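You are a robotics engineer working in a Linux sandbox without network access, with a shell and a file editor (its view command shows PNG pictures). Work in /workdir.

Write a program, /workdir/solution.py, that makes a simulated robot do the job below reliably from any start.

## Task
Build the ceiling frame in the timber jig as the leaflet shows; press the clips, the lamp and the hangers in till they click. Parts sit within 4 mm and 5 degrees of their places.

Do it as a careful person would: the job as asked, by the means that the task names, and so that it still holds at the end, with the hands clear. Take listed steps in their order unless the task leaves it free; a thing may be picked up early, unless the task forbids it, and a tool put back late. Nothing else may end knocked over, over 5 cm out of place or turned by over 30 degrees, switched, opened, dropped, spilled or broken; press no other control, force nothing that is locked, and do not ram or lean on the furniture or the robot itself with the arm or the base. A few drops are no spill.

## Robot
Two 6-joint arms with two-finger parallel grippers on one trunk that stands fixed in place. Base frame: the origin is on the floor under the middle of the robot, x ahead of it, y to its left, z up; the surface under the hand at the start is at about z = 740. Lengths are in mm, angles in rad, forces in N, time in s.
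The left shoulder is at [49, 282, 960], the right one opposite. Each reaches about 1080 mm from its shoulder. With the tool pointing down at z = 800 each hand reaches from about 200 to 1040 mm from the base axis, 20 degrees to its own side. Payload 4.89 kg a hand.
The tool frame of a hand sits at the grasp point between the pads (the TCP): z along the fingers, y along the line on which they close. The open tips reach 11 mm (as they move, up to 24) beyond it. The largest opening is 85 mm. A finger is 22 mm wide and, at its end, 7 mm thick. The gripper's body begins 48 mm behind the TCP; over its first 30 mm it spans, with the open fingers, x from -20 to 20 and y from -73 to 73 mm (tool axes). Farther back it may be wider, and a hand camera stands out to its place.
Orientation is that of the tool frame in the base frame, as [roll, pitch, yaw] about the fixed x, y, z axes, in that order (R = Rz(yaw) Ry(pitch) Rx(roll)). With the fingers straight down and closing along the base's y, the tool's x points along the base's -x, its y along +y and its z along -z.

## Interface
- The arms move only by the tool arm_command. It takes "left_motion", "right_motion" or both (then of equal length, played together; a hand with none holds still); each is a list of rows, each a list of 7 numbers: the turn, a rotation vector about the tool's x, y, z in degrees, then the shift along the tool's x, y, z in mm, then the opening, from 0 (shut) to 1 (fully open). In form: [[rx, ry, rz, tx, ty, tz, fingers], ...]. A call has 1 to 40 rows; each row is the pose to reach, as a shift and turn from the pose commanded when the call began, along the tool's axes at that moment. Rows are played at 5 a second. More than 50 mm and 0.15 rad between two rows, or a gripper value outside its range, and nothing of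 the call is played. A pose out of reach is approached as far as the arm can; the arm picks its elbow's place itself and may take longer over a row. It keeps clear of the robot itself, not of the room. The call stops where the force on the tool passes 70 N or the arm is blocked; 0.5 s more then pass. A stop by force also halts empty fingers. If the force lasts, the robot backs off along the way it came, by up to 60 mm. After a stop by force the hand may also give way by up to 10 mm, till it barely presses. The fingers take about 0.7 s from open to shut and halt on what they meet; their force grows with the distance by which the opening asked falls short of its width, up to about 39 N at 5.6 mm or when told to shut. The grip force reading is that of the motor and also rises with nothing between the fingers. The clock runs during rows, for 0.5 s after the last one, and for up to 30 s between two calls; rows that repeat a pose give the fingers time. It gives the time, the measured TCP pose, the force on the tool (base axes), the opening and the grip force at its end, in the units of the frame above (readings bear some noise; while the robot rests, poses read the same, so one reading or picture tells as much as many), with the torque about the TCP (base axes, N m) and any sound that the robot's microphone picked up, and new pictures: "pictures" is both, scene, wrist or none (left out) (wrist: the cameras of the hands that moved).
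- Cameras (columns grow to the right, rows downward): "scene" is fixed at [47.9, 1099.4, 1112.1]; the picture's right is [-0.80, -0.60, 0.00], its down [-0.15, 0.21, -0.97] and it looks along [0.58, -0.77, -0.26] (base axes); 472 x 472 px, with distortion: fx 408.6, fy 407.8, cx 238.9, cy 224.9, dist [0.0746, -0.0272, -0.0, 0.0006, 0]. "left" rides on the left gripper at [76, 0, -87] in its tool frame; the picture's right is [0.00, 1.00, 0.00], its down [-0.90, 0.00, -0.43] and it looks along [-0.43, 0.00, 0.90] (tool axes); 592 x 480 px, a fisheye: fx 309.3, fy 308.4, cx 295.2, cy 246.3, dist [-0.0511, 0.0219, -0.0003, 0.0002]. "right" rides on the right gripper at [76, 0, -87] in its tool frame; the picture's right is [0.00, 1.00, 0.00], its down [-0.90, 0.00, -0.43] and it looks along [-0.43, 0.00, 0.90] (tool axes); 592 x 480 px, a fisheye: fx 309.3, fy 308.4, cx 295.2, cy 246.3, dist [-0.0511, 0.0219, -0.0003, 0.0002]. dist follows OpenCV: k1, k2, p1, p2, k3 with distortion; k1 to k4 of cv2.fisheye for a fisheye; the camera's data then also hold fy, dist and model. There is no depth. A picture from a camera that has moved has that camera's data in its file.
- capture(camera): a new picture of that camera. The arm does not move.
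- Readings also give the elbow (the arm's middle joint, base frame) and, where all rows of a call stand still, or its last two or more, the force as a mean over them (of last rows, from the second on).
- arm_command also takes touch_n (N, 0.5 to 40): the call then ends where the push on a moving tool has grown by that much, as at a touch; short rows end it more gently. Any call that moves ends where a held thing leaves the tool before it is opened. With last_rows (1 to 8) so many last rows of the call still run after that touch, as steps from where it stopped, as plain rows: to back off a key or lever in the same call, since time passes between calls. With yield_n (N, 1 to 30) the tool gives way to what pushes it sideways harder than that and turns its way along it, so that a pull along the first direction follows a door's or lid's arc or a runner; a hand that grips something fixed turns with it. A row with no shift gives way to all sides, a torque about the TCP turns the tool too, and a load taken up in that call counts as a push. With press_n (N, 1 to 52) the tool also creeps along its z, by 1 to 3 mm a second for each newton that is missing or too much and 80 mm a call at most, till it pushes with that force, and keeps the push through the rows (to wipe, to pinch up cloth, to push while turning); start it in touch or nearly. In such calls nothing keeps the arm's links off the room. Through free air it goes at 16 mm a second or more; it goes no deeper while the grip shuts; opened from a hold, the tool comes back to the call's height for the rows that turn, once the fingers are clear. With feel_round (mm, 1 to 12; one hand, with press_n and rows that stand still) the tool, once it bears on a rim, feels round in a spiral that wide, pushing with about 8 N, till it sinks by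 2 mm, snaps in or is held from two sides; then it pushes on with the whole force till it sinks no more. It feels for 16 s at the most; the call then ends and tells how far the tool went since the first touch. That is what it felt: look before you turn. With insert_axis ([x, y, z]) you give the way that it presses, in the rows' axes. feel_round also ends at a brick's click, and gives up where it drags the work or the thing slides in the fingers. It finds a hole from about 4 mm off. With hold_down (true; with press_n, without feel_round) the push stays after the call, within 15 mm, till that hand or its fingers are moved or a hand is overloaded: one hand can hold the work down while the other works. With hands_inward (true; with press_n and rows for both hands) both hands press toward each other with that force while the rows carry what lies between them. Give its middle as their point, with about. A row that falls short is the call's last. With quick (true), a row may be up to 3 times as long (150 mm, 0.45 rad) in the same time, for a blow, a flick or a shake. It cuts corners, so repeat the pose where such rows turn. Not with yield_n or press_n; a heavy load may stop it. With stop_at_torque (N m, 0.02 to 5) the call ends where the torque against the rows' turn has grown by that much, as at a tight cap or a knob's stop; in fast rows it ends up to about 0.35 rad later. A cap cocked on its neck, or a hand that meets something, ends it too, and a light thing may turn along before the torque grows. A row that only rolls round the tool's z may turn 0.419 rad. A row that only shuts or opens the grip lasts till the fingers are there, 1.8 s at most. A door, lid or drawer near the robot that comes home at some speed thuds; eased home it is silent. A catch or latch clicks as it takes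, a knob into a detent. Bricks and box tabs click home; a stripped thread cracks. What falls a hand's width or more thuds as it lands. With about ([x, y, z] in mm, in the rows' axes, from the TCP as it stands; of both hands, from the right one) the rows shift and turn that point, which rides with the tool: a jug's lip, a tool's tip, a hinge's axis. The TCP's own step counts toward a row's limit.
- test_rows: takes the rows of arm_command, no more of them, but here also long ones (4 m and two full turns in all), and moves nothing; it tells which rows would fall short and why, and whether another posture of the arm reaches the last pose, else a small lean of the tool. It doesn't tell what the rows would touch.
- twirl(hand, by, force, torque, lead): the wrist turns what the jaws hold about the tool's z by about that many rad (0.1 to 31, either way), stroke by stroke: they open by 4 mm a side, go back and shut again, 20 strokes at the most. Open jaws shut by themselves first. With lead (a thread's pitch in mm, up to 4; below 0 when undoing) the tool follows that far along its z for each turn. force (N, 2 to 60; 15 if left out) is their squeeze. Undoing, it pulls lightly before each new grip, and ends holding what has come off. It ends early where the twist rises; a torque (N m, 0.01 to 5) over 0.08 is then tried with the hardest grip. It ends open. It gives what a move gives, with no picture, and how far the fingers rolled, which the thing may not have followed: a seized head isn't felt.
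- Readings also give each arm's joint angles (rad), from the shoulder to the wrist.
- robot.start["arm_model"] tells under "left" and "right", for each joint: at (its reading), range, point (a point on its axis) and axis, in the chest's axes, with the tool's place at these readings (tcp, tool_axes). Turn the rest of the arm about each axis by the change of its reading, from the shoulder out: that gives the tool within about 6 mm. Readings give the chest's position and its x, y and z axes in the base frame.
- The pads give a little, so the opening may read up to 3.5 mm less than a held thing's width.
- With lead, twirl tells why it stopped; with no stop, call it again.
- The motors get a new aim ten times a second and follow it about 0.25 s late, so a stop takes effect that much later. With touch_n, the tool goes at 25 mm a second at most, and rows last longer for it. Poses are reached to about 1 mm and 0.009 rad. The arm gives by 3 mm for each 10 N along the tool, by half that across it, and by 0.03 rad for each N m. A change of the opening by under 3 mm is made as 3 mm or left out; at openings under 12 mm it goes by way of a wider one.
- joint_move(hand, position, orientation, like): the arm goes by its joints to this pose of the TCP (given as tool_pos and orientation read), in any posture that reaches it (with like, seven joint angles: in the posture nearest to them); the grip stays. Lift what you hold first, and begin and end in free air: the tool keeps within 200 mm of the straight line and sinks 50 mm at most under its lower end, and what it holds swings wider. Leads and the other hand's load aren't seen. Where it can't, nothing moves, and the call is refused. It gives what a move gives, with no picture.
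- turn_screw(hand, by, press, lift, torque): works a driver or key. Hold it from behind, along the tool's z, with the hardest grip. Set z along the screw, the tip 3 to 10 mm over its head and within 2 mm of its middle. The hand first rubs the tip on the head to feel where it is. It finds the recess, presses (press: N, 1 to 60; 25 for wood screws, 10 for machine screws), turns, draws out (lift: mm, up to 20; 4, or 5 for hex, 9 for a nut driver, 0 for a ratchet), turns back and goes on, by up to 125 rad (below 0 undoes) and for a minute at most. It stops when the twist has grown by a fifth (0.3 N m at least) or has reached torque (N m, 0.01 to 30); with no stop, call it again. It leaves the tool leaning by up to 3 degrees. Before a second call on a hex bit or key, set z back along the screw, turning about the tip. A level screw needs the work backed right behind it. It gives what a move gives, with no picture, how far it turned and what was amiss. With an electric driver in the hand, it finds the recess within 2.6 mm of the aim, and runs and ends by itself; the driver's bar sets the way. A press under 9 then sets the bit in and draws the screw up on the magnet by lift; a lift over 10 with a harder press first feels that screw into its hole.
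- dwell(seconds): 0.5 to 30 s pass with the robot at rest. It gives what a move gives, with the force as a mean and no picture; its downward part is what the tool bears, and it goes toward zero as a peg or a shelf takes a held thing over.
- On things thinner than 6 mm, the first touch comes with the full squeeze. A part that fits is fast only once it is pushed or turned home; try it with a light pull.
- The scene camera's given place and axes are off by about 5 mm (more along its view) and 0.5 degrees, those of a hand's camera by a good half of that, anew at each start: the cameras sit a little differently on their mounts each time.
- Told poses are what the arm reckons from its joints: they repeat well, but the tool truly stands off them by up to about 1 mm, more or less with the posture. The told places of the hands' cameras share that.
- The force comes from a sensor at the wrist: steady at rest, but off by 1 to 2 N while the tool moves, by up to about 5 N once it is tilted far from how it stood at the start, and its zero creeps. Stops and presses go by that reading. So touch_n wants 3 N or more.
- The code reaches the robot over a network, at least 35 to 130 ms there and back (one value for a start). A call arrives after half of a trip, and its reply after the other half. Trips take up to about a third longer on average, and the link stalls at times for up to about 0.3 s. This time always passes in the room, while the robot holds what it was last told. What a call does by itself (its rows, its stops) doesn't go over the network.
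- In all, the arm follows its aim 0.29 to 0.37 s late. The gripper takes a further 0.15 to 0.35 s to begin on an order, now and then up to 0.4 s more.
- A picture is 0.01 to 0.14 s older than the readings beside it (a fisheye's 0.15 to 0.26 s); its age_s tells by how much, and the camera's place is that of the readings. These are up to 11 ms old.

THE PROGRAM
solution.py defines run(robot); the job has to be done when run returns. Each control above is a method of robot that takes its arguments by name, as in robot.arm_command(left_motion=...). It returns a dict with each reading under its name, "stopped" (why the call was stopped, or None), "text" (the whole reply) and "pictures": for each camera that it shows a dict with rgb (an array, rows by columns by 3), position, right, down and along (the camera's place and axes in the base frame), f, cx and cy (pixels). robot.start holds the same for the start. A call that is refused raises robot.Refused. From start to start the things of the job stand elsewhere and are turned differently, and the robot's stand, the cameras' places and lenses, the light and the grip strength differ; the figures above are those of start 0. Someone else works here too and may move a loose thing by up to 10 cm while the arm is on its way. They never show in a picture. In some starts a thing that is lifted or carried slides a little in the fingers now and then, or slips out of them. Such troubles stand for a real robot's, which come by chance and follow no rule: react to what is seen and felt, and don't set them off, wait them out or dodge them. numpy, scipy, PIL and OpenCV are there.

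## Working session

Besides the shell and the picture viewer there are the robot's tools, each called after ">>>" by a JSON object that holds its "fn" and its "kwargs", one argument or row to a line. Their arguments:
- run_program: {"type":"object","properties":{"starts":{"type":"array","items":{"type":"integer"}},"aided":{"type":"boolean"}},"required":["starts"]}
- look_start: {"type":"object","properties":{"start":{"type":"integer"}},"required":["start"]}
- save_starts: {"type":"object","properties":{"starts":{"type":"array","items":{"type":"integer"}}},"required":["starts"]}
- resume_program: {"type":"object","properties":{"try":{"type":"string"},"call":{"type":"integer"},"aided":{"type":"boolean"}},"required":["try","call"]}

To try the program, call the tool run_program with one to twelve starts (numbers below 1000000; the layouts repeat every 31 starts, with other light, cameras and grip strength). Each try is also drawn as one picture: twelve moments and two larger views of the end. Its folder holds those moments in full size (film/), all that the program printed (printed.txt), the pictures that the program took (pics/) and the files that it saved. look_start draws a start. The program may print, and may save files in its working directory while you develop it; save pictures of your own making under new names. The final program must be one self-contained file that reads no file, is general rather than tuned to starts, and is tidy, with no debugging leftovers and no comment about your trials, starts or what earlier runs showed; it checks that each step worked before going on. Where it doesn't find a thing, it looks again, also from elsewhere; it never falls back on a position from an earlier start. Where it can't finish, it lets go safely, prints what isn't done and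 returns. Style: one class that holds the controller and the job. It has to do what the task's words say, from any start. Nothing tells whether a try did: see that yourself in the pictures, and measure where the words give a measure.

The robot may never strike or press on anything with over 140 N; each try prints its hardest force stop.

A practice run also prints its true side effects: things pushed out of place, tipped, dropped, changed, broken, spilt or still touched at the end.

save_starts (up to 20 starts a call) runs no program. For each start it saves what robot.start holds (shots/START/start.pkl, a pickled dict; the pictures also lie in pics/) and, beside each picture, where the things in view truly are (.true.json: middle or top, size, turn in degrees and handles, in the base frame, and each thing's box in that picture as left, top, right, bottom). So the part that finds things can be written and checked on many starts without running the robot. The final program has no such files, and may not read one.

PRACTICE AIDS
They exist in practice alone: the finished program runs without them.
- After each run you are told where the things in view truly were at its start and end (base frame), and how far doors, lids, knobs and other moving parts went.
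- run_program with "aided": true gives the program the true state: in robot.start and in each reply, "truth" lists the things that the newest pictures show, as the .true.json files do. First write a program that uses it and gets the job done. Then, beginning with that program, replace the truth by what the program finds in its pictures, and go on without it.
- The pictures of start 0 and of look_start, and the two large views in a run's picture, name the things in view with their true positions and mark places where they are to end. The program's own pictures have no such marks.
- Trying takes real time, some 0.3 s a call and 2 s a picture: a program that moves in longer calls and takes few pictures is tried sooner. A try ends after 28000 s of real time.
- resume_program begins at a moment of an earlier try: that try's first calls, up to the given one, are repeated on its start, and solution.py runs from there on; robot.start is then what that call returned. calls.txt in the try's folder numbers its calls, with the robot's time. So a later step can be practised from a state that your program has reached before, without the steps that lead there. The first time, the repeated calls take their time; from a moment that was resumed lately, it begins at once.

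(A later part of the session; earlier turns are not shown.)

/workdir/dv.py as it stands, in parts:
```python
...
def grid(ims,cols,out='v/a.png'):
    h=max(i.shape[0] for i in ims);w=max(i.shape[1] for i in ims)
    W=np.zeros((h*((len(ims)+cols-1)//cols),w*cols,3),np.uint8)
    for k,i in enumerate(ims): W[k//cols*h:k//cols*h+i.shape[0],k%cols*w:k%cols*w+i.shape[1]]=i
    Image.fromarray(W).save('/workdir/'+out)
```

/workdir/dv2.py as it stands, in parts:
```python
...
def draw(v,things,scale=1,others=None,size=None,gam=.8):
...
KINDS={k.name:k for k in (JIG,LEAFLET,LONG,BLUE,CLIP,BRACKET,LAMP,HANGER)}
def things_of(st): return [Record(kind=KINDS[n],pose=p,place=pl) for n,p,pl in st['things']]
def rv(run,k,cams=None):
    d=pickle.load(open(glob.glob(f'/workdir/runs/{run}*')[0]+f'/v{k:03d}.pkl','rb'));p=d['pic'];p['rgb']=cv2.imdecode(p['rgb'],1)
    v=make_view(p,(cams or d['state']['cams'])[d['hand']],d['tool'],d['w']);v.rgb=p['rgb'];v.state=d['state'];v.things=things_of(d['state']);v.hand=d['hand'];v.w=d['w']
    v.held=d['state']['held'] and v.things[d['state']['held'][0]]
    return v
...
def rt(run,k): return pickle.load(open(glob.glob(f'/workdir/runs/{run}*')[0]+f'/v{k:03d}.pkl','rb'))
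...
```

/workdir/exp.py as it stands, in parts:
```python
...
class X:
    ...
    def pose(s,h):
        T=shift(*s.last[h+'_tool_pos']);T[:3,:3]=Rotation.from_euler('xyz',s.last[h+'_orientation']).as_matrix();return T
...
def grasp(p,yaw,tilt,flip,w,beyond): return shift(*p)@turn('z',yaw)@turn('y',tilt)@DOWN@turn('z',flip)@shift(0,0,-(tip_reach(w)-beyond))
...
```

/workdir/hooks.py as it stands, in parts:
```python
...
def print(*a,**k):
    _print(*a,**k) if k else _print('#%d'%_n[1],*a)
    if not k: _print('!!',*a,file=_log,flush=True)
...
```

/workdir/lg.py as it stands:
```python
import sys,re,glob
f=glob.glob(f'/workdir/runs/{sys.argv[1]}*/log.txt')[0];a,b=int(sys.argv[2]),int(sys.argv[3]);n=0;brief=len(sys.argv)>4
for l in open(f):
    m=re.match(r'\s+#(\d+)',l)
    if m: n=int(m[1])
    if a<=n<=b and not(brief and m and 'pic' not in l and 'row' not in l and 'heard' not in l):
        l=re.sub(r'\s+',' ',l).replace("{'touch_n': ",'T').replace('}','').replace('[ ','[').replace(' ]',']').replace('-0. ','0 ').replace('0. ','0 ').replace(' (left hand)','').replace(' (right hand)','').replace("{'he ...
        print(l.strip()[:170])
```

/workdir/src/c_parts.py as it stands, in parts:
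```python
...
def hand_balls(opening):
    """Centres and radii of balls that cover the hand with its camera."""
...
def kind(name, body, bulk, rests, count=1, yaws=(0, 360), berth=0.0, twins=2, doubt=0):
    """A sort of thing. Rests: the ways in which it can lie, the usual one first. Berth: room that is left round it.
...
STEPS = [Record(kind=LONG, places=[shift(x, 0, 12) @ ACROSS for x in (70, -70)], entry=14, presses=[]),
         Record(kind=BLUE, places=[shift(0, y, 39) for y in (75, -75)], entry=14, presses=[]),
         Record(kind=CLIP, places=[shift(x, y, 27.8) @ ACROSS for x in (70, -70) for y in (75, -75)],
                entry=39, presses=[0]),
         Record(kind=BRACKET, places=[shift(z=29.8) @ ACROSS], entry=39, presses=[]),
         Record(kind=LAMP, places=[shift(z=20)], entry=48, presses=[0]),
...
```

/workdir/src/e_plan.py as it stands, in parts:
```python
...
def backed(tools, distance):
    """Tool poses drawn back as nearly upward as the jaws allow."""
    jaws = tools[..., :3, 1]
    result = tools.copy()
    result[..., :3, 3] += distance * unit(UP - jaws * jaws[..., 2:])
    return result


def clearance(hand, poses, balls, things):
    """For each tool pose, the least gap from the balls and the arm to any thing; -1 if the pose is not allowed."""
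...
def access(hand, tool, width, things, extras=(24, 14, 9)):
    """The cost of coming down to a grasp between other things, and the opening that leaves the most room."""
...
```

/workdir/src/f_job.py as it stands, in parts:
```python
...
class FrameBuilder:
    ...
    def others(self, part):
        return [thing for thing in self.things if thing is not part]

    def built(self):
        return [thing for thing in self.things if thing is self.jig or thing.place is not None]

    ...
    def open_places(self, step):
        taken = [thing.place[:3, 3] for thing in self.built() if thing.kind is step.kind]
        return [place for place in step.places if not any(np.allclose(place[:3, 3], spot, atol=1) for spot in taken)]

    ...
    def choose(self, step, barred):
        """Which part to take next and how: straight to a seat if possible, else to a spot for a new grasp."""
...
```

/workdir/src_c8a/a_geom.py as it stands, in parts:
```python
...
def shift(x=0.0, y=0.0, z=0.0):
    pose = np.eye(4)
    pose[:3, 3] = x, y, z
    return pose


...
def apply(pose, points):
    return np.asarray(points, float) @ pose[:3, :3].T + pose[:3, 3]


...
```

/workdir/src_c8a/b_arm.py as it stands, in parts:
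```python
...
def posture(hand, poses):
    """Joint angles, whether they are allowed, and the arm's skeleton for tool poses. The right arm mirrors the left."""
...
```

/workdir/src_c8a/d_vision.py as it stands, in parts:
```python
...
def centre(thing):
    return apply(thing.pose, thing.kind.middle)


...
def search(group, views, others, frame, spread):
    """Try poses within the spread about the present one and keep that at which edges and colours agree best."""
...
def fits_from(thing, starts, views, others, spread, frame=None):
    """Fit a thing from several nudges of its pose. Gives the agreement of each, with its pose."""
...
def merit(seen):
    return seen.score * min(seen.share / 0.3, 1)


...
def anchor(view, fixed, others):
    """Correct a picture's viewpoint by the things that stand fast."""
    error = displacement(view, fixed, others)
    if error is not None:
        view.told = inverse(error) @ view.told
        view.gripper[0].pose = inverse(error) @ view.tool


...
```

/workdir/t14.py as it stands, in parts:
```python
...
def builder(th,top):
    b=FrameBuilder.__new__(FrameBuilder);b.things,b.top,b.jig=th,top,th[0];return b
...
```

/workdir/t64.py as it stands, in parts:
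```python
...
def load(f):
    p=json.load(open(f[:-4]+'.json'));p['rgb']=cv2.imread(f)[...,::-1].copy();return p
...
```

```bash
cd /workdir; export OMP_NUM_THREADS=1 OPENBLAS_NUM_THREADS=1; python lg.py 024_start150 46 68 b | cut -c1-170 | grep -v "fit jig"; python lg.py 024_start146 110 150 b | cut -c1-170 | grep "==\|close\|!!";  python lg.py 024_start146 290 300 b | cut -c1-170; python lg.py 024_start146 440 545 b | cut -c1-150 | grep -v "fit jig\|pic"| head -50
```

```text
!! long channel: the part slipped out of the fingers; looking again
#50 pic 14
#52 pic 15
#54 pic 16
* askew (array([739. , 230.7, 771.6]), array([0 , 0.2, 1.]), np.float64(0.9374991382206115), np.float64(0.9411911841075541)) []
relocated True [739. 230.7 771.6] [0 0.2 1.] true [([738.0, 231.0, 772.0], 14), ([665.0, 149.0, 765.0], 0)]
== long channel RELAY left cost 22.7 from [739. 230.7 771.6] to [830 510 740.] tilt 15,19
#56 pic 17
* close [1. -0.3 0 0.3 0.1 -0.2] 0.86 0.94
!! long channel: no room for the fingers; looking again
#60 pic 18
#62 pic 19
#64 pic 20
* askew (array([738.9, 230.4, 771.8]), array([0 , -0.2, 1.]), np.float64(0.9573998384469407), np.float64(0.9303471145040303)) []
relocated True [738.9 230.4 771.8] [0 -0.2 1.] true [([738.0, 231.0, 772.0], 14), ([665.0, 149.0, 765.0], 0)]
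== long channel RELAY left cost 23.1 from [738.9 230.4 771.8] to [830 510 740.] tilt 15,19
#66 pic 21
* close [-0.5 0 -0.2 -0.4 0 -0.1] 0.86 0.95
!! long channel: no room for the fingers; looking again
== blue-ended channel direct right cost 5.0 from [746.8 -196. 753.5] to [785.2 -75.2 779.] tilt 0,0
* close [-0.1 -0.6 -0.2 0 0 0.] 0.99 0.99
!! blue-ended channel: no room for the fingers; looking again
== blue-ended channel direct right cost 5.0 from [746.7 -196.1 753.5] to [785.2 -75.2 779.] tilt 0,0
* close [-0.2 0.8 0.3 0 0 0.] 1.0 0.99
!! blue-ended channel: no room for the fingers; looking again
== blue-ended channel direct right cost 5.0 from [746.6 -196.1 753.5] to [785.2 -75.2 779.] tilt 0,0
* close [-0.3 0.7 0.3 0 0 0.] 1.0 0.99
!! blue-ended channel: no room for the fingers; looking again
== blue-ended channel direct right cost 8.7 from [746.6 -196. 753.5] to [785.2 -75.2 779.] tilt 15,15
* close [1.3 0.5 -0.9 0 0 -0.] 0.99 1.0
#291 pic 80
inhand [0.5 0.1 -0.6 -0.2 0.8 0.] e0.66
HELD true [0.2 -0.1 35.1] mine [0.8 0.1 33.4] tilt 0 1 yaw 170.0 155
DROPPED spot lamp row 3
!! spot lamp: the part slipped out of the fingers; looking again
#297 pic 81
fit jig [-0.2 0 0.2 0 0 0.1] e0.75 c0.51 sh0.99
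#299 pic 82
fit jig [-0.3 -0.2 0.1 0.1 -0.1 0.1] e0.75 c0.52 sh1.00
* askew (array([792. , -2.9, 791.3]), array([0.1, -0.1, 1.]), np.float64(0.7380415195113296), np.float64(0.8160117236538773)) []
relocated True [792. -2.9 791.3] [0.1 -0.1 1.] true [([793.0, -3.0, 790.0], 10)]
survey [786. 75. 792.] 180 [('jig', 785, 0, 0.79), ('leaf', 1123, 38, 0.77), ('ceil', 1070, -249, 0.77), ('ceil', 1054, 343, 0.73), ('spot', 792, -3, 
== spot lamp direct right cost 4.0 from [792. -2.9 791.3] to [785.1 -0.2 760.] tilt 9,0
* close [0.2 0.6 -0.1 0.2 -0.1 0.] 0.68 0.79
inhand [-1. -0.1 1.2 -0.3 0.7 -0.] e0.75
HELD true [0.3 -0.2 35.7] mine [-0.2 0.1 35.4] tilt 10 8 yaw -169.0 46
inhand [0.2 0 -0.4 -0.3 0.1 0.] e0.71
HELD true [0 0.4 35.3] mine [0 0.1 35.] tilt 2 1 yaw 146.0 0
#468 t1547 r 19 T6 [785. 0.1 856.7] F [1. 0.5 0.4] w 43.6 row 12: touch
* touch [0.1 -0.1 26.3]
#469 t1549 r 11 T13 [784.9 -0.3 855.7] F [0.2 -0.2 1.2] w 43.6 row 5: touch
* touch [0 -0.5 25.3]
inhand [0.1 0 -0.8 -0.1 1.3 -0.] e0.76
HELD true [-0.2 0.3 35.5] mine [0.7 0.2 34.2] tilt 0 1 yaw 146.0 0
#478 t1563 r 19 T6 [785.5 -0.1 855.5] F [0.2 0.3 0.7] w 43.6 row 12: touch
* touch [0.6 -0.9 26.1]
#479 t1565 r 11 T13 [785.7 0.2 855.4] F [0.7 -0.3 0.9] w 43.6 row 5: touch
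* touch [0.8 -0.6 26.]
inhand [0.1 0 -0.3 0.1 0.3 -0.] e0.73
HELD true [0.2 0.3 35.6] mine [0.8 0.1 33.9] tilt 1 0 yaw 146.0 0
#488 t1579 r 19 T6 [785.3 2.2 855.7] F [0.8 -0.5 0.2] w 43.6 row 11: touch
* touch [0.5 -0.1 26.4]
#489 t1580 r 11 T13 [785.5 1.7 855.] F [0.5 -0.2 0.3] w 43.6 row 5: touch
* touch [0.7 -0.6 25.7]
inhand [0.1 -0.2 -0.4 0.1 1.1 -0.] e0.71
HELD true [0.3 -0.6 35.6] mine [1.3 -0.1 33.5] tilt 1 2 yaw 146.0 0
#498 t1594 r 19 T6 [785. 0.1 855.] F [-0.2 0.4 0.3] w 43.6 row 11: touch
* touch [0.2 0.6 26.2]
#499 t1596 r 11 T13 [784.9 0.2 854.7] F [0.5 -0.1 1.2] w 43.6 row 5: touch
* touch [0.1 0.7 25.9]
inhand [0 0 -0.1 0.2 0.1 -0.] e0.77
HELD true [0.8 -0.2 35.2] mine [1.4 -0.2 33.4] tilt 1 0 yaw 146.0 0
#508 t1610 r 19 T6 [787.2 1.4 853.4] F [0.6 -0.2 0.3] w 43.6 row 12: touch
* touch [0.5 0.7 24.6]
#509 t1611 r 10 T13 [787. 1.3 853.4] F [0.9 -0.2 1.1] w 43.6 row 5: touch
* touch [0.3 0.6 24.6]
inhand [0 0.1 -0.1 0.1 0 -0.] e0.75
HELD true [0.6 0.3 35.4] mine [1.4 -0.1 33.3] tilt 2 0 yaw 146.0 0
#518 t1625 r 19 T6 [782.4 0.4 854.6] F [0.5 -0.5 -0.2] w 43.6 row 12: touch
* touch [-0.3 -0.2 25.7]
#519 t1626 r 11 T13 [782.7 0.5 854.5] F [0.3 -0.5 0.7] w 43.6 row 5: touch
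* touch [0 -0.1 25.6]
!! spot lamp: the part does not go home; looking again
inhand [0.1 0 0.1 0 0.3 -0.] e0.71
HELD true [0.4 -0.5 35.5] mine [1.6 -0.1 33.4] tilt 2 0 yaw 115.0 -30
#527 t1640 r 10 T4 [769.9 -269.4 810.5] F [0 0.1 0.6] w 43.6 row 7: touch
* askew (array([769.5, -272.4, 776.6]), array([-0., -0., 1.]), np.float64(0.8295233941528366), np.float64(0.4975527948793877)) [np.float64(0.724995631
relocated True [769.6 -272.1 775.] [0 0 1.] true [([769.0, -272.0, 775.0], 0)]
== spot lamp direct right cost 2.0 from [769.6 -272.1 775.] to [785.1 -0.2 760.] tilt 0,0
```

```bash
cd /workdir; export OMP_NUM_THREADS=1 OPENBLAS_NUM_THREADS=1; python lg.py 024_start146 300 304 b | cut -c1-170;  python lg.py 024_start146 545 790 b | cut -c1-150 | grep "==\|\* touch\|snap\|seated" | awk '/==/{print; n=0} !/==/{if(n++<3||/seated|snap/)print}'; python lg.py 024_start146 225 250 b | grep "HELD\|seated\|==\|touch"; grep -n "#46[3-7] pic\|#78[0-9] pic" runs/024_start146/log.txt
python - <<'EOF'
from dv2 import *
ims=[]
for run,k in (('024_start146',81),('024_start146',82),('024_start146',83),('024_start150',14),('024_start150',15),('024_start150',17)):
    v=rv(run,k);ims.append(draw(v,[],1))
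grid(ims,3)
EOF
```

```text
#301 pic 83
fit jig [-0.3 0.4 -0.1 0 0 0.1] e0.79 c0.50 sh0.99
* askew (array([797.9, 4.6, 810.9]), array([-0.9, -0.4, 0.1]), np.float64(0.35470581486246444), np.float64(0.47902993028313184)) []
relocated False [785.6 -0.4 740.] [0 0 1.] true [([793.0, -3.0, 790.0], 10)]
#304 pic 84
* touch [0.1 0 25.]
* touch [0 -0.6 23.6]
* touch [0.8 -0.1 23.5]
== spot lamp direct left cost 2.1 from [619.6 210.5 775.] to [785.1 -0.2 760.] tilt 0,0
* touch [0.5 0.8 24.1]
* touch [0.4 -0.2 23.3]
* touch [0.5 0.2 23.6]
== spot lamp direct left cost 2.0 from [770.8 271.6 775.] to [785.1 -0.2 760.] tilt 0,0
* touch [0.4 0.1 23.8]
* touch [2. 0.3 22.1]
* touch [0.4 0.1 23.3]
== spot lamp direct right cost 2.1 from [620.6 -209. 775.] to [785.1 -0.2 760.] tilt 0,0
* touch [0.2 0.3 43.3]
* touch [0.2 0.3 3.1]
#788 t2228 r 7 [785. 0.7 829.8] F [-4.5 -2.4 20.8] w 43.6 'snap'
HELD true [2.1 -0.9 13.9] mine [2.1 0.1 14.8] tilt 0 0 yaw 27.0 -153
HELD true [2.2 -0.7 14.] mine [2. 0.1 15.2] tilt 0 0 yaw 90.0 -90
#232 t573 r 16 T6 [853.6 75.7 804.5] F [-0.2 -1.7 1.] w 66.4 row 16: touch
* touch [0.5 0.5 1.5]
* seated [0 -0.1 0 0 0 -0.2] 0.97
== lamp bracket direct right cost 2.4 from [908.3 -320.7 752.8] to [785.1 -0.2 769.8] tilt 0,0
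HELD true [-0.8 -0.6 21.4] mine [-0.4 0 22.2] tilt 0 0 yaw -25.0 -26
HELD true [-1.1 0.1 21.9] mine [-0.4 0.1 22.2] tilt 0 0 yaw -90.0 -90
684:  #463 pic 154
688:  #465 pic 155
1170:  #781 pic 202
1174:  #783 pic 203
```

View /workdir/v/a.png

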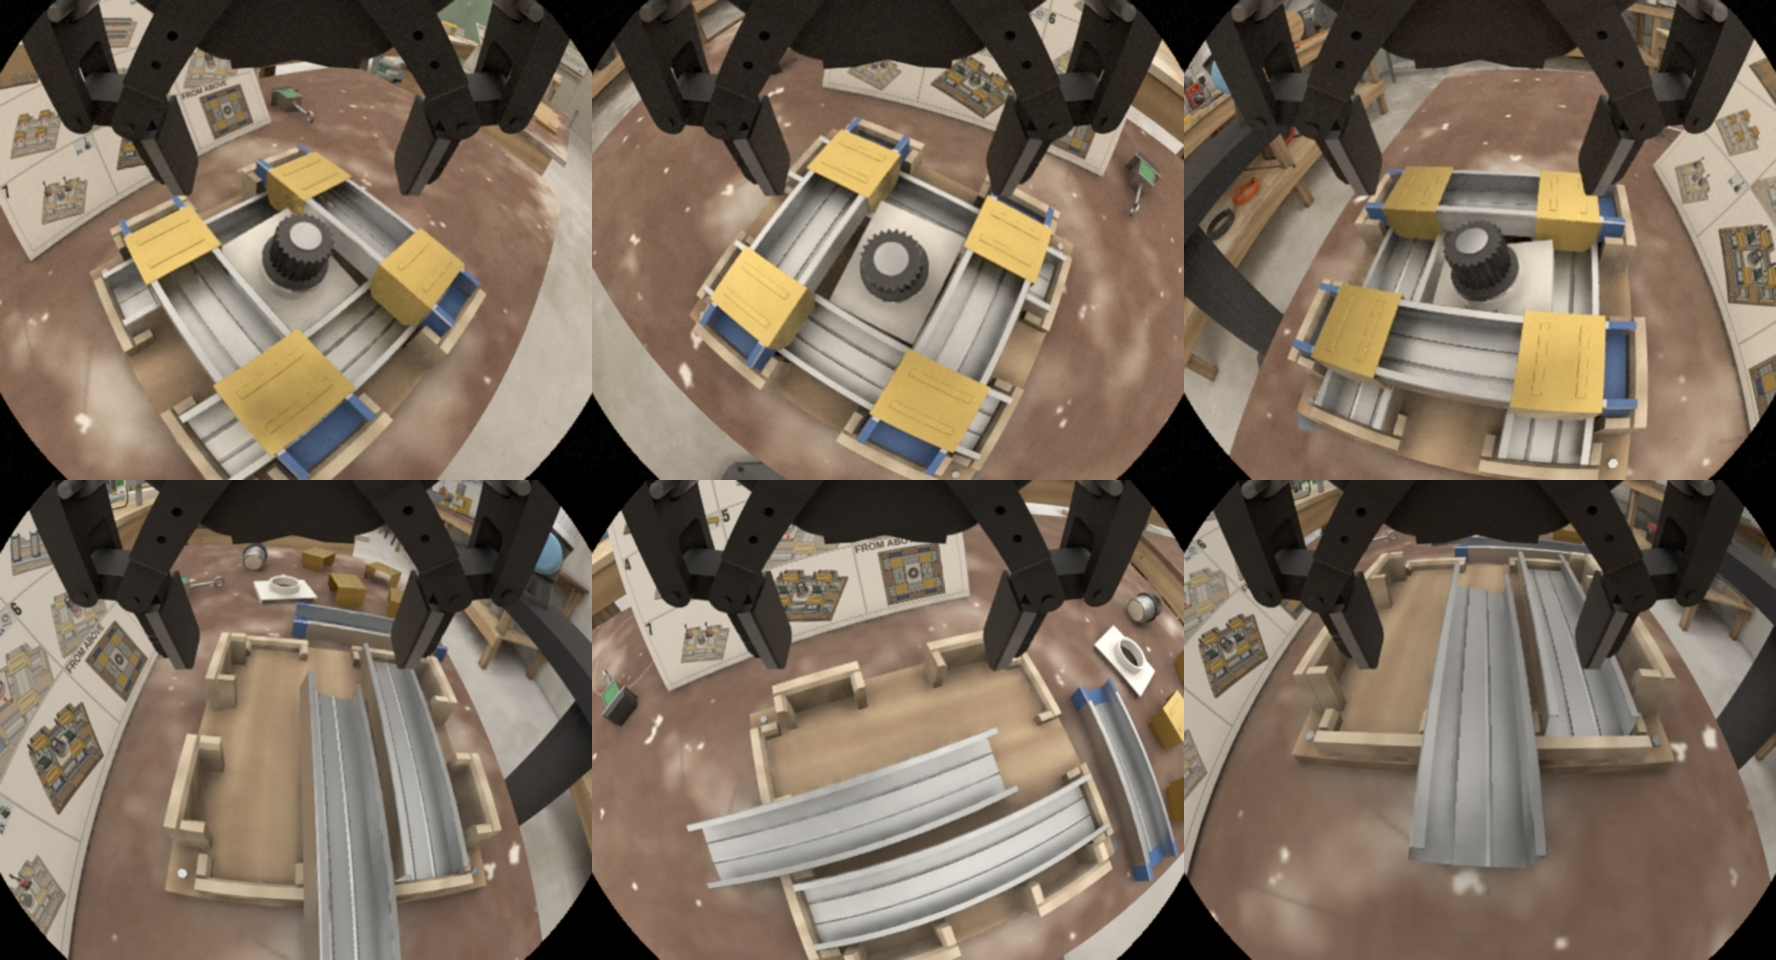

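```bash
cd /workdir; export OMP_NUM_THREADS=1 OPENBLAS_NUM_THREADS=1; ls runs/024_start146/state1*; python lg.py 024_start146 116 121 | cut -c1-150; cat > t82.py <<'EOF'
from t14 import *
st=pickle.load(open('runs/024_start146/state115.pkl','rb'));b=builder(things_of(st),st['top'])
q=b.choose(STEPS[1],[]);p=q.part;print(q.cost,q.grasp.pose[:3,3],centre(p),[(t.kind.name,centre(t).round()) for t in b.others(p) if np.linalg.norm(centre(t)-centre(p))<250])
for d in (-1,-.5,0,.5,1):
    tool=p.pose@shift(0,d)@q.grasp.pose;P=np.array([backed(tool,h) for h in (0,12,28,55)])
    print(d,access(q.hand,tool,60,b.others(p)),[clearance(q.hand,P,hand_balls(w),b.others(p)).min().round(1) for w in (60,69,74,84)],posture(q.hand,tool)[0])
EOF
python t82.py; sed -n '/^def fits_from/,/^def calibrate/p' src/d_vision.py | head -60; grep -n "def merit" -A4 src/d_vision.py;  grep -n "def agreement" -A22 src/d_vision.py
```

```text
runs/024_start146/state117.pkl
runs/024_start146/state127.pkl
runs/024_start146/state137.pkl
runs/024_start146/state147.pkl
runs/024_start146/state163.pkl
runs/024_start146/state182.pkl
#116 t311 r 17 [796.1 -146. 922.8] F [-0.4 -0.2 0.3] w 84.8
#117 pic 33
fit jig [0 0.5 -0.4 0 0 0.] e0.79 c0.63 sh0.86
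relocated True [746.8 -196. 753.5] [0 0 1.] true [([747.0, -196.0, 753.0], 0)]
== blue-ended channel direct right cost 5.0 from [746.8 -196. 753.5] to [785.2 -75.2 779.] tilt 0,0
#118 t326 r 19 [786.7 -195.6 823.3] F [-0.2 -0.3 0.4] w 84.8
#119 pic 34
* close [-0.1 -0.6 -0.2 0 0 0.] 0.99 0.99
!! blue-ended channel: no room for the fingers; looking again
#120 t328 r 1 [786.7 -195.5 823.3] F [0 -0.2 0.4] w 84.8
#121 t329 r 2 [786.5 -195.5 878.2] F [-0.2 0 -0.4] w 84.8
def fits_from(thing, starts, views, others, spread, frame=None):
    """Fit a thing from several nudges of its pose. Gives the agreement of each, with its pose."""
    results = []
    for start in starts:
        trial = Record(kind=thing.kind, pose=thing.pose)
        move([trial], level_frame(thing) if frame is None else frame, start)
        rest = [other for other in others if other is not thing]
        fit([trial], views, rest, spread, frame)
        results.append(fit([trial], views, rest, np.minimum(spread, 2), frame))
        results[-1].pose = trial.pose
    return results


def fit_held(part, view, pads):
    """The pose of a part between the pads, where it may have slid down or turned."""
    starts = [(*-depth * pads[2, :3], 0, angle, 0)
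              for depth, angle in ((0, 0), (3, 0), (6, 0), (9, 0), (4, 5), (4, -5))]
    results = fits_from(part, starts, [view], [], (4, 3, 4, 1.5, 4, 2), pads)
    if max(seen.edges for seen in results) < 0.55:
        starts = [(x, 0, z, 0, angle, 0)
                  for x, z in ((0, 0), (0, -8), (0, 8), (8, 0), (-8, 0)) for angle in range(-16, 17, 8)]
        results += fits_from(part, starts, [view], [], (5, 3, 5, 1.5, 5, 2), pads)
    return max(results, key=lambda seen: seen.edges - 0.003 * sum(misfit(part.kind, part.pose, seen.pose)))


def level_spread(sort, distance):
    """The spread of a thing that may have slid so far on the table."""
    return distance, distance, 0, 0, 0, min(np.degrees(1.2 * distance / sort.radius), 25)


def agreement(group, views, others):
    """How well the pictures bear out a pose: the share of edges met, of colours met, and of the thing in sight."""
    found = sightings(group, views, others)
    if not found:
        return Record(edges=0.0, colours=0.0, share=0.0, score=0.0, count=0)
    met, due, shades = [], [], []
    for seen in found:
        leeway = max(1.1, 0.45 * np.linalg.norm(seen.gain, axis=1).mean())
        misses, good = matches(seen, leeway + 0.9)
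        met.append(good & (np.abs(misses) < leeway))
        _, before, after = profiles(seen, np.zeros(1))
        due.append(np.c_[before[:, 0, 0], after[:, 0, 1]])
        shades.append(seen.shades)
    due, shades = np.vstack(due), np.vstack(shades)
    groups = [due[shades == k] for k in range(len(COLOURS)) if (shades == k).any()]
    weights = np.sqrt([len(group) for group in groups])
    colours = np.exp(weights @ np.log([group.mean() + 0.02 for group in groups]) / max(weights.sum(), 1))
    met = np.average(np.concatenate(met), weights=np.concatenate([seen.weights for seen in found]))
    return Record(edges=met, colours=colours, share=max(seen.share for seen in found), score=np.sqrt(met * colours),
                  count=len(due))


def merit(seen):
    return seen.score * min(seen.share / 0.3, 1)


def best_views(thing, views, count=3):
    """The views that show a thing nearest and least hidden."""
    def worth(view):
        points = apply(inverse(eye(view)) @ thing.pose, thing.kind.body.points[::7])
307:def merit(seen):
308-    return seen.score * min(seen.share / 0.3, 1)
309-
310-
311-def best_views(thing, views, count=3):
285:def agreement(group, views, others):
286-    """How well the pictures bear out a pose: the share of edges met, of colours met, and of the thing in sight."""
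287-    found = sightings(group, views, others)
288-    if not found:
289-        return Record(edges=0.0, colours=0.0, share=0.0, score=0.0, count=0)
290-    met, due, shades = [], [], []
291-    for seen in found:
292-        leeway = max(1.1, 0.45 * np.linalg.norm(seen.gain, axis=1).mean())
293-        misses, good = matches(seen, leeway + 0.9)
294-        met.append(good & (np.abs(misses) < leeway))
295-        _, before, after = profiles(seen, np.zeros(1))
296-        due.append(np.c_[before[:, 0, 0], after[:, 0, 1]])
297-        shades.append(seen.shades)
298-    due, shades = np.vstack(due), np.vstack(shades)
299-    groups = [due[shades == k] for k in range(len(COLOURS)) if (shades == k).any()]
300-    weights = np.sqrt([len(group) for group in groups])
301-    colours = np.exp(weights @ np.log([group.mean() + 0.02 for group in groups]) / max(weights.sum(), 1))
302-    met = np.average(np.concatenate(met), weights=np.concatenate([seen.weights for seen in found]))
303-    return Record(edges=met, colours=colours, share=max(seen.share for seen in found), score=np.sqrt(met * colours),
304-                  count=len(due))
305-
306-
307-def merit(seen):Traceback (most recent call last):
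  File "/workdir/t82.py", line 2, in <module>
    st=pickle.load(open('runs/024_start146/state115.pkl','rb'));b=builder(things_of(st),st['top'])
                   ~~~~^^^^^^^^^^^^^^^^^^^^^^^^^^^^^^^^^^^^^^^
FileNotFoundError: [Errno 2] No such file or directory: 'runs/024_start146/state115.pkl'
```

```bash
cd /workdir; export OMP_NUM_THREADS=1 OPENBLAS_NUM_THREADS=1; sed -i 's/state115/state117/' t82.py; python t82.py
```

```text
5.010093150641515 [-40.    -0.    28.11] [ 746.79 -195.99  753.5 ] [('jig', array([785.,  -0., 766.])), ('long channel', array([855.,  -0., 765.])), ('long channel', array([716.,  -1., 766.])), ('cross clip', array([ 835., -426.,  760.])), ('cross clip', array([ 641., -324.,  760.])), ('lamp bracket', array([ 908., -321.,  753.])), ('spot lamp', array([ 748., -328.,  767.]))]
-1 (inf, 69) [np.float64(0.4), np.float64(-0.4), np.float64(1.2), np.float64(4.8)] [[0.12 0.87 1.3  2.17 1.57 0.12]]
-0.5 (inf, 69) [np.float64(0.9), np.float64(-0.4), np.float64(1.2), np.float64(4.8)] [[0.12 0.87 1.3  2.17 1.57 0.12]]
0 (np.float64(2.493270816519704), 84) [np.float64(1.4), np.float64(-0.4), np.float64(1.2), np.float64(4.8)] [[0.12 0.87 1.3  2.17 1.57 0.12]]
0.5 (np.float64(2.493270816519704), 84) [np.float64(1.9), np.float64(-0.4), np.float64(1.2), np.float64(4.8)] [[0.12 0.87 1.3  2.17 1.57 0.11]]
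1 (np.float64(2.493270816519704), 84) [np.float64(2.4), np.float64(-0.4), np.float64(1.2), np.float64(4.8)] [[0.12 0.87 1.3  2.18 1.57 0.11]]
```

```bash
cd /workdir; export OMP_NUM_THREADS=1 OPENBLAS_NUM_THREADS=1; cat > t83.py <<'EOF'
from t14 import *
for d in sorted(glob.glob('runs/01[6-9]_*')+glob.glob('runs/02[0-4]_*'))[int(sys.argv[1])::2]:
    run=d[5:];pics=[];kind=None;seen_=set()
    for l in open(d+'/log.txt'):
        m=re.search(r'pic (\d+)',l)
        if m: pics.append(int(m[1]))
        if l.startswith('=='): kind=[k for k in KINDS if k in l][0]
        if 'relocated' in l and kind:
            V=[rv(run,k) for k in pics[-3:]];T=V[-1].things;b=builder(T,None);st=[s for s in STEPS if s.kind.name==kind][0]
            tr=[np.array(t['centre']) for t in rt(run,pics[-1])['truth'] or [] if t['name']==kind]
            O=[t for t in T if t.kind is not st.kind or t.place is not None]
            for v in V: anchor(v,b.built(),O)
            for pl in b.open_places(st):
                seat=b.jig.pose@pl;c=apply(seat,st.kind.middle)
                if np.linalg.norm(c[:2]-V[1].state and c[:2]-rt(run,pics[-2])['tool'][:2,3] if 0 else c[:2]-rt(run,pics[-2])['tool'][:2,3])>200: continue
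                r=max(fits_from(Record(kind=st.kind,pose=seat),[np.zeros(6),(0,0,4,0,0,0)],V,O,(4,4,4,6,6,6)),key=merit);cc=apply(r.pose,st.kind.middle)
                e=min([np.linalg.norm(t-cc) for t in tr]+[999]);key=(kind,round(e/20))
                if (r.edges>.4 or e<15) and (key not in seen_ or e<15): print(run[:3],run[9:],pics[-1],kind[:9],'err %.0f e%.2f c%.2f m%.2f'%(e,r.edges,r.colours,merit(r)),flush=True);seen_.add(key)
EOF
sed -i 's/np.linalg.norm(c\[:2\]-V\[1\].state and .* if 0 else /np.linalg.norm(/' t83.py; python t83.py 0 > /tmp/o1 2>&1 & python t83.py 1 > /tmp/o2 2>&1; wait; cat /tmp/o1 /tmp/o2 | sort -k4,4 | tail -50
```

```text
024 146 37 blue-ende err 132 e0.43 c0.16 m0.26
024 147 34 blue-ende err 13 e0.37 c0.54 m0.45
024 146 222 ceiling h err 1 e0.75 c0.74 m0.75
024 146 228 ceiling h err 1 e0.75 c0.72 m0.74
024 146 247 ceiling h err 1 e0.81 c0.74 m0.77
024 145 42 cross cli err 1 e0.93 c0.70 m0.80
024 145 42 cross cli err 141 e0.42 c0.02 m0.09
024 145 48 cross cli err 1 e0.92 c0.70 m0.81
024 145 54 cross cli err 1 e0.92 c0.70 m0.81
024 145 60 cross cli err 1 e0.91 c0.69 m0.79
024 145 66 cross cli err 1 e0.91 c0.68 m0.79
024 147 47 cross cli err 139 e0.41 c0.02 m0.09
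024 147 47 cross cli err 203 e0.48 c0.02 m0.10
021 134 46 lamp brac err 1 e0.87 c0.63 m0.74
024 150 20 long chan err 105 e0.41 c0.15 m0.25
024 146 102 spot lamp err 7 e0.49 c0.71 m0.59
024 146 105 spot lamp err 7 e0.46 c0.82 m0.61
024 146 108 spot lamp err 7 e0.50 c0.62 m0.55
024 146 127 spot lamp err 7 e0.48 c0.67 m0.56
024 146 130 spot lamp err 7 e0.48 c0.81 m0.62
024 146 133 spot lamp err 7 e0.51 c0.63 m0.57
024 146 152 spot lamp err 8 e0.44 c0.75 m0.58
024 146 78 spot lamp err 2 e0.79 c0.86 m0.82
024 146 83 spot lamp err 8 e0.44 c0.78 m0.59
```

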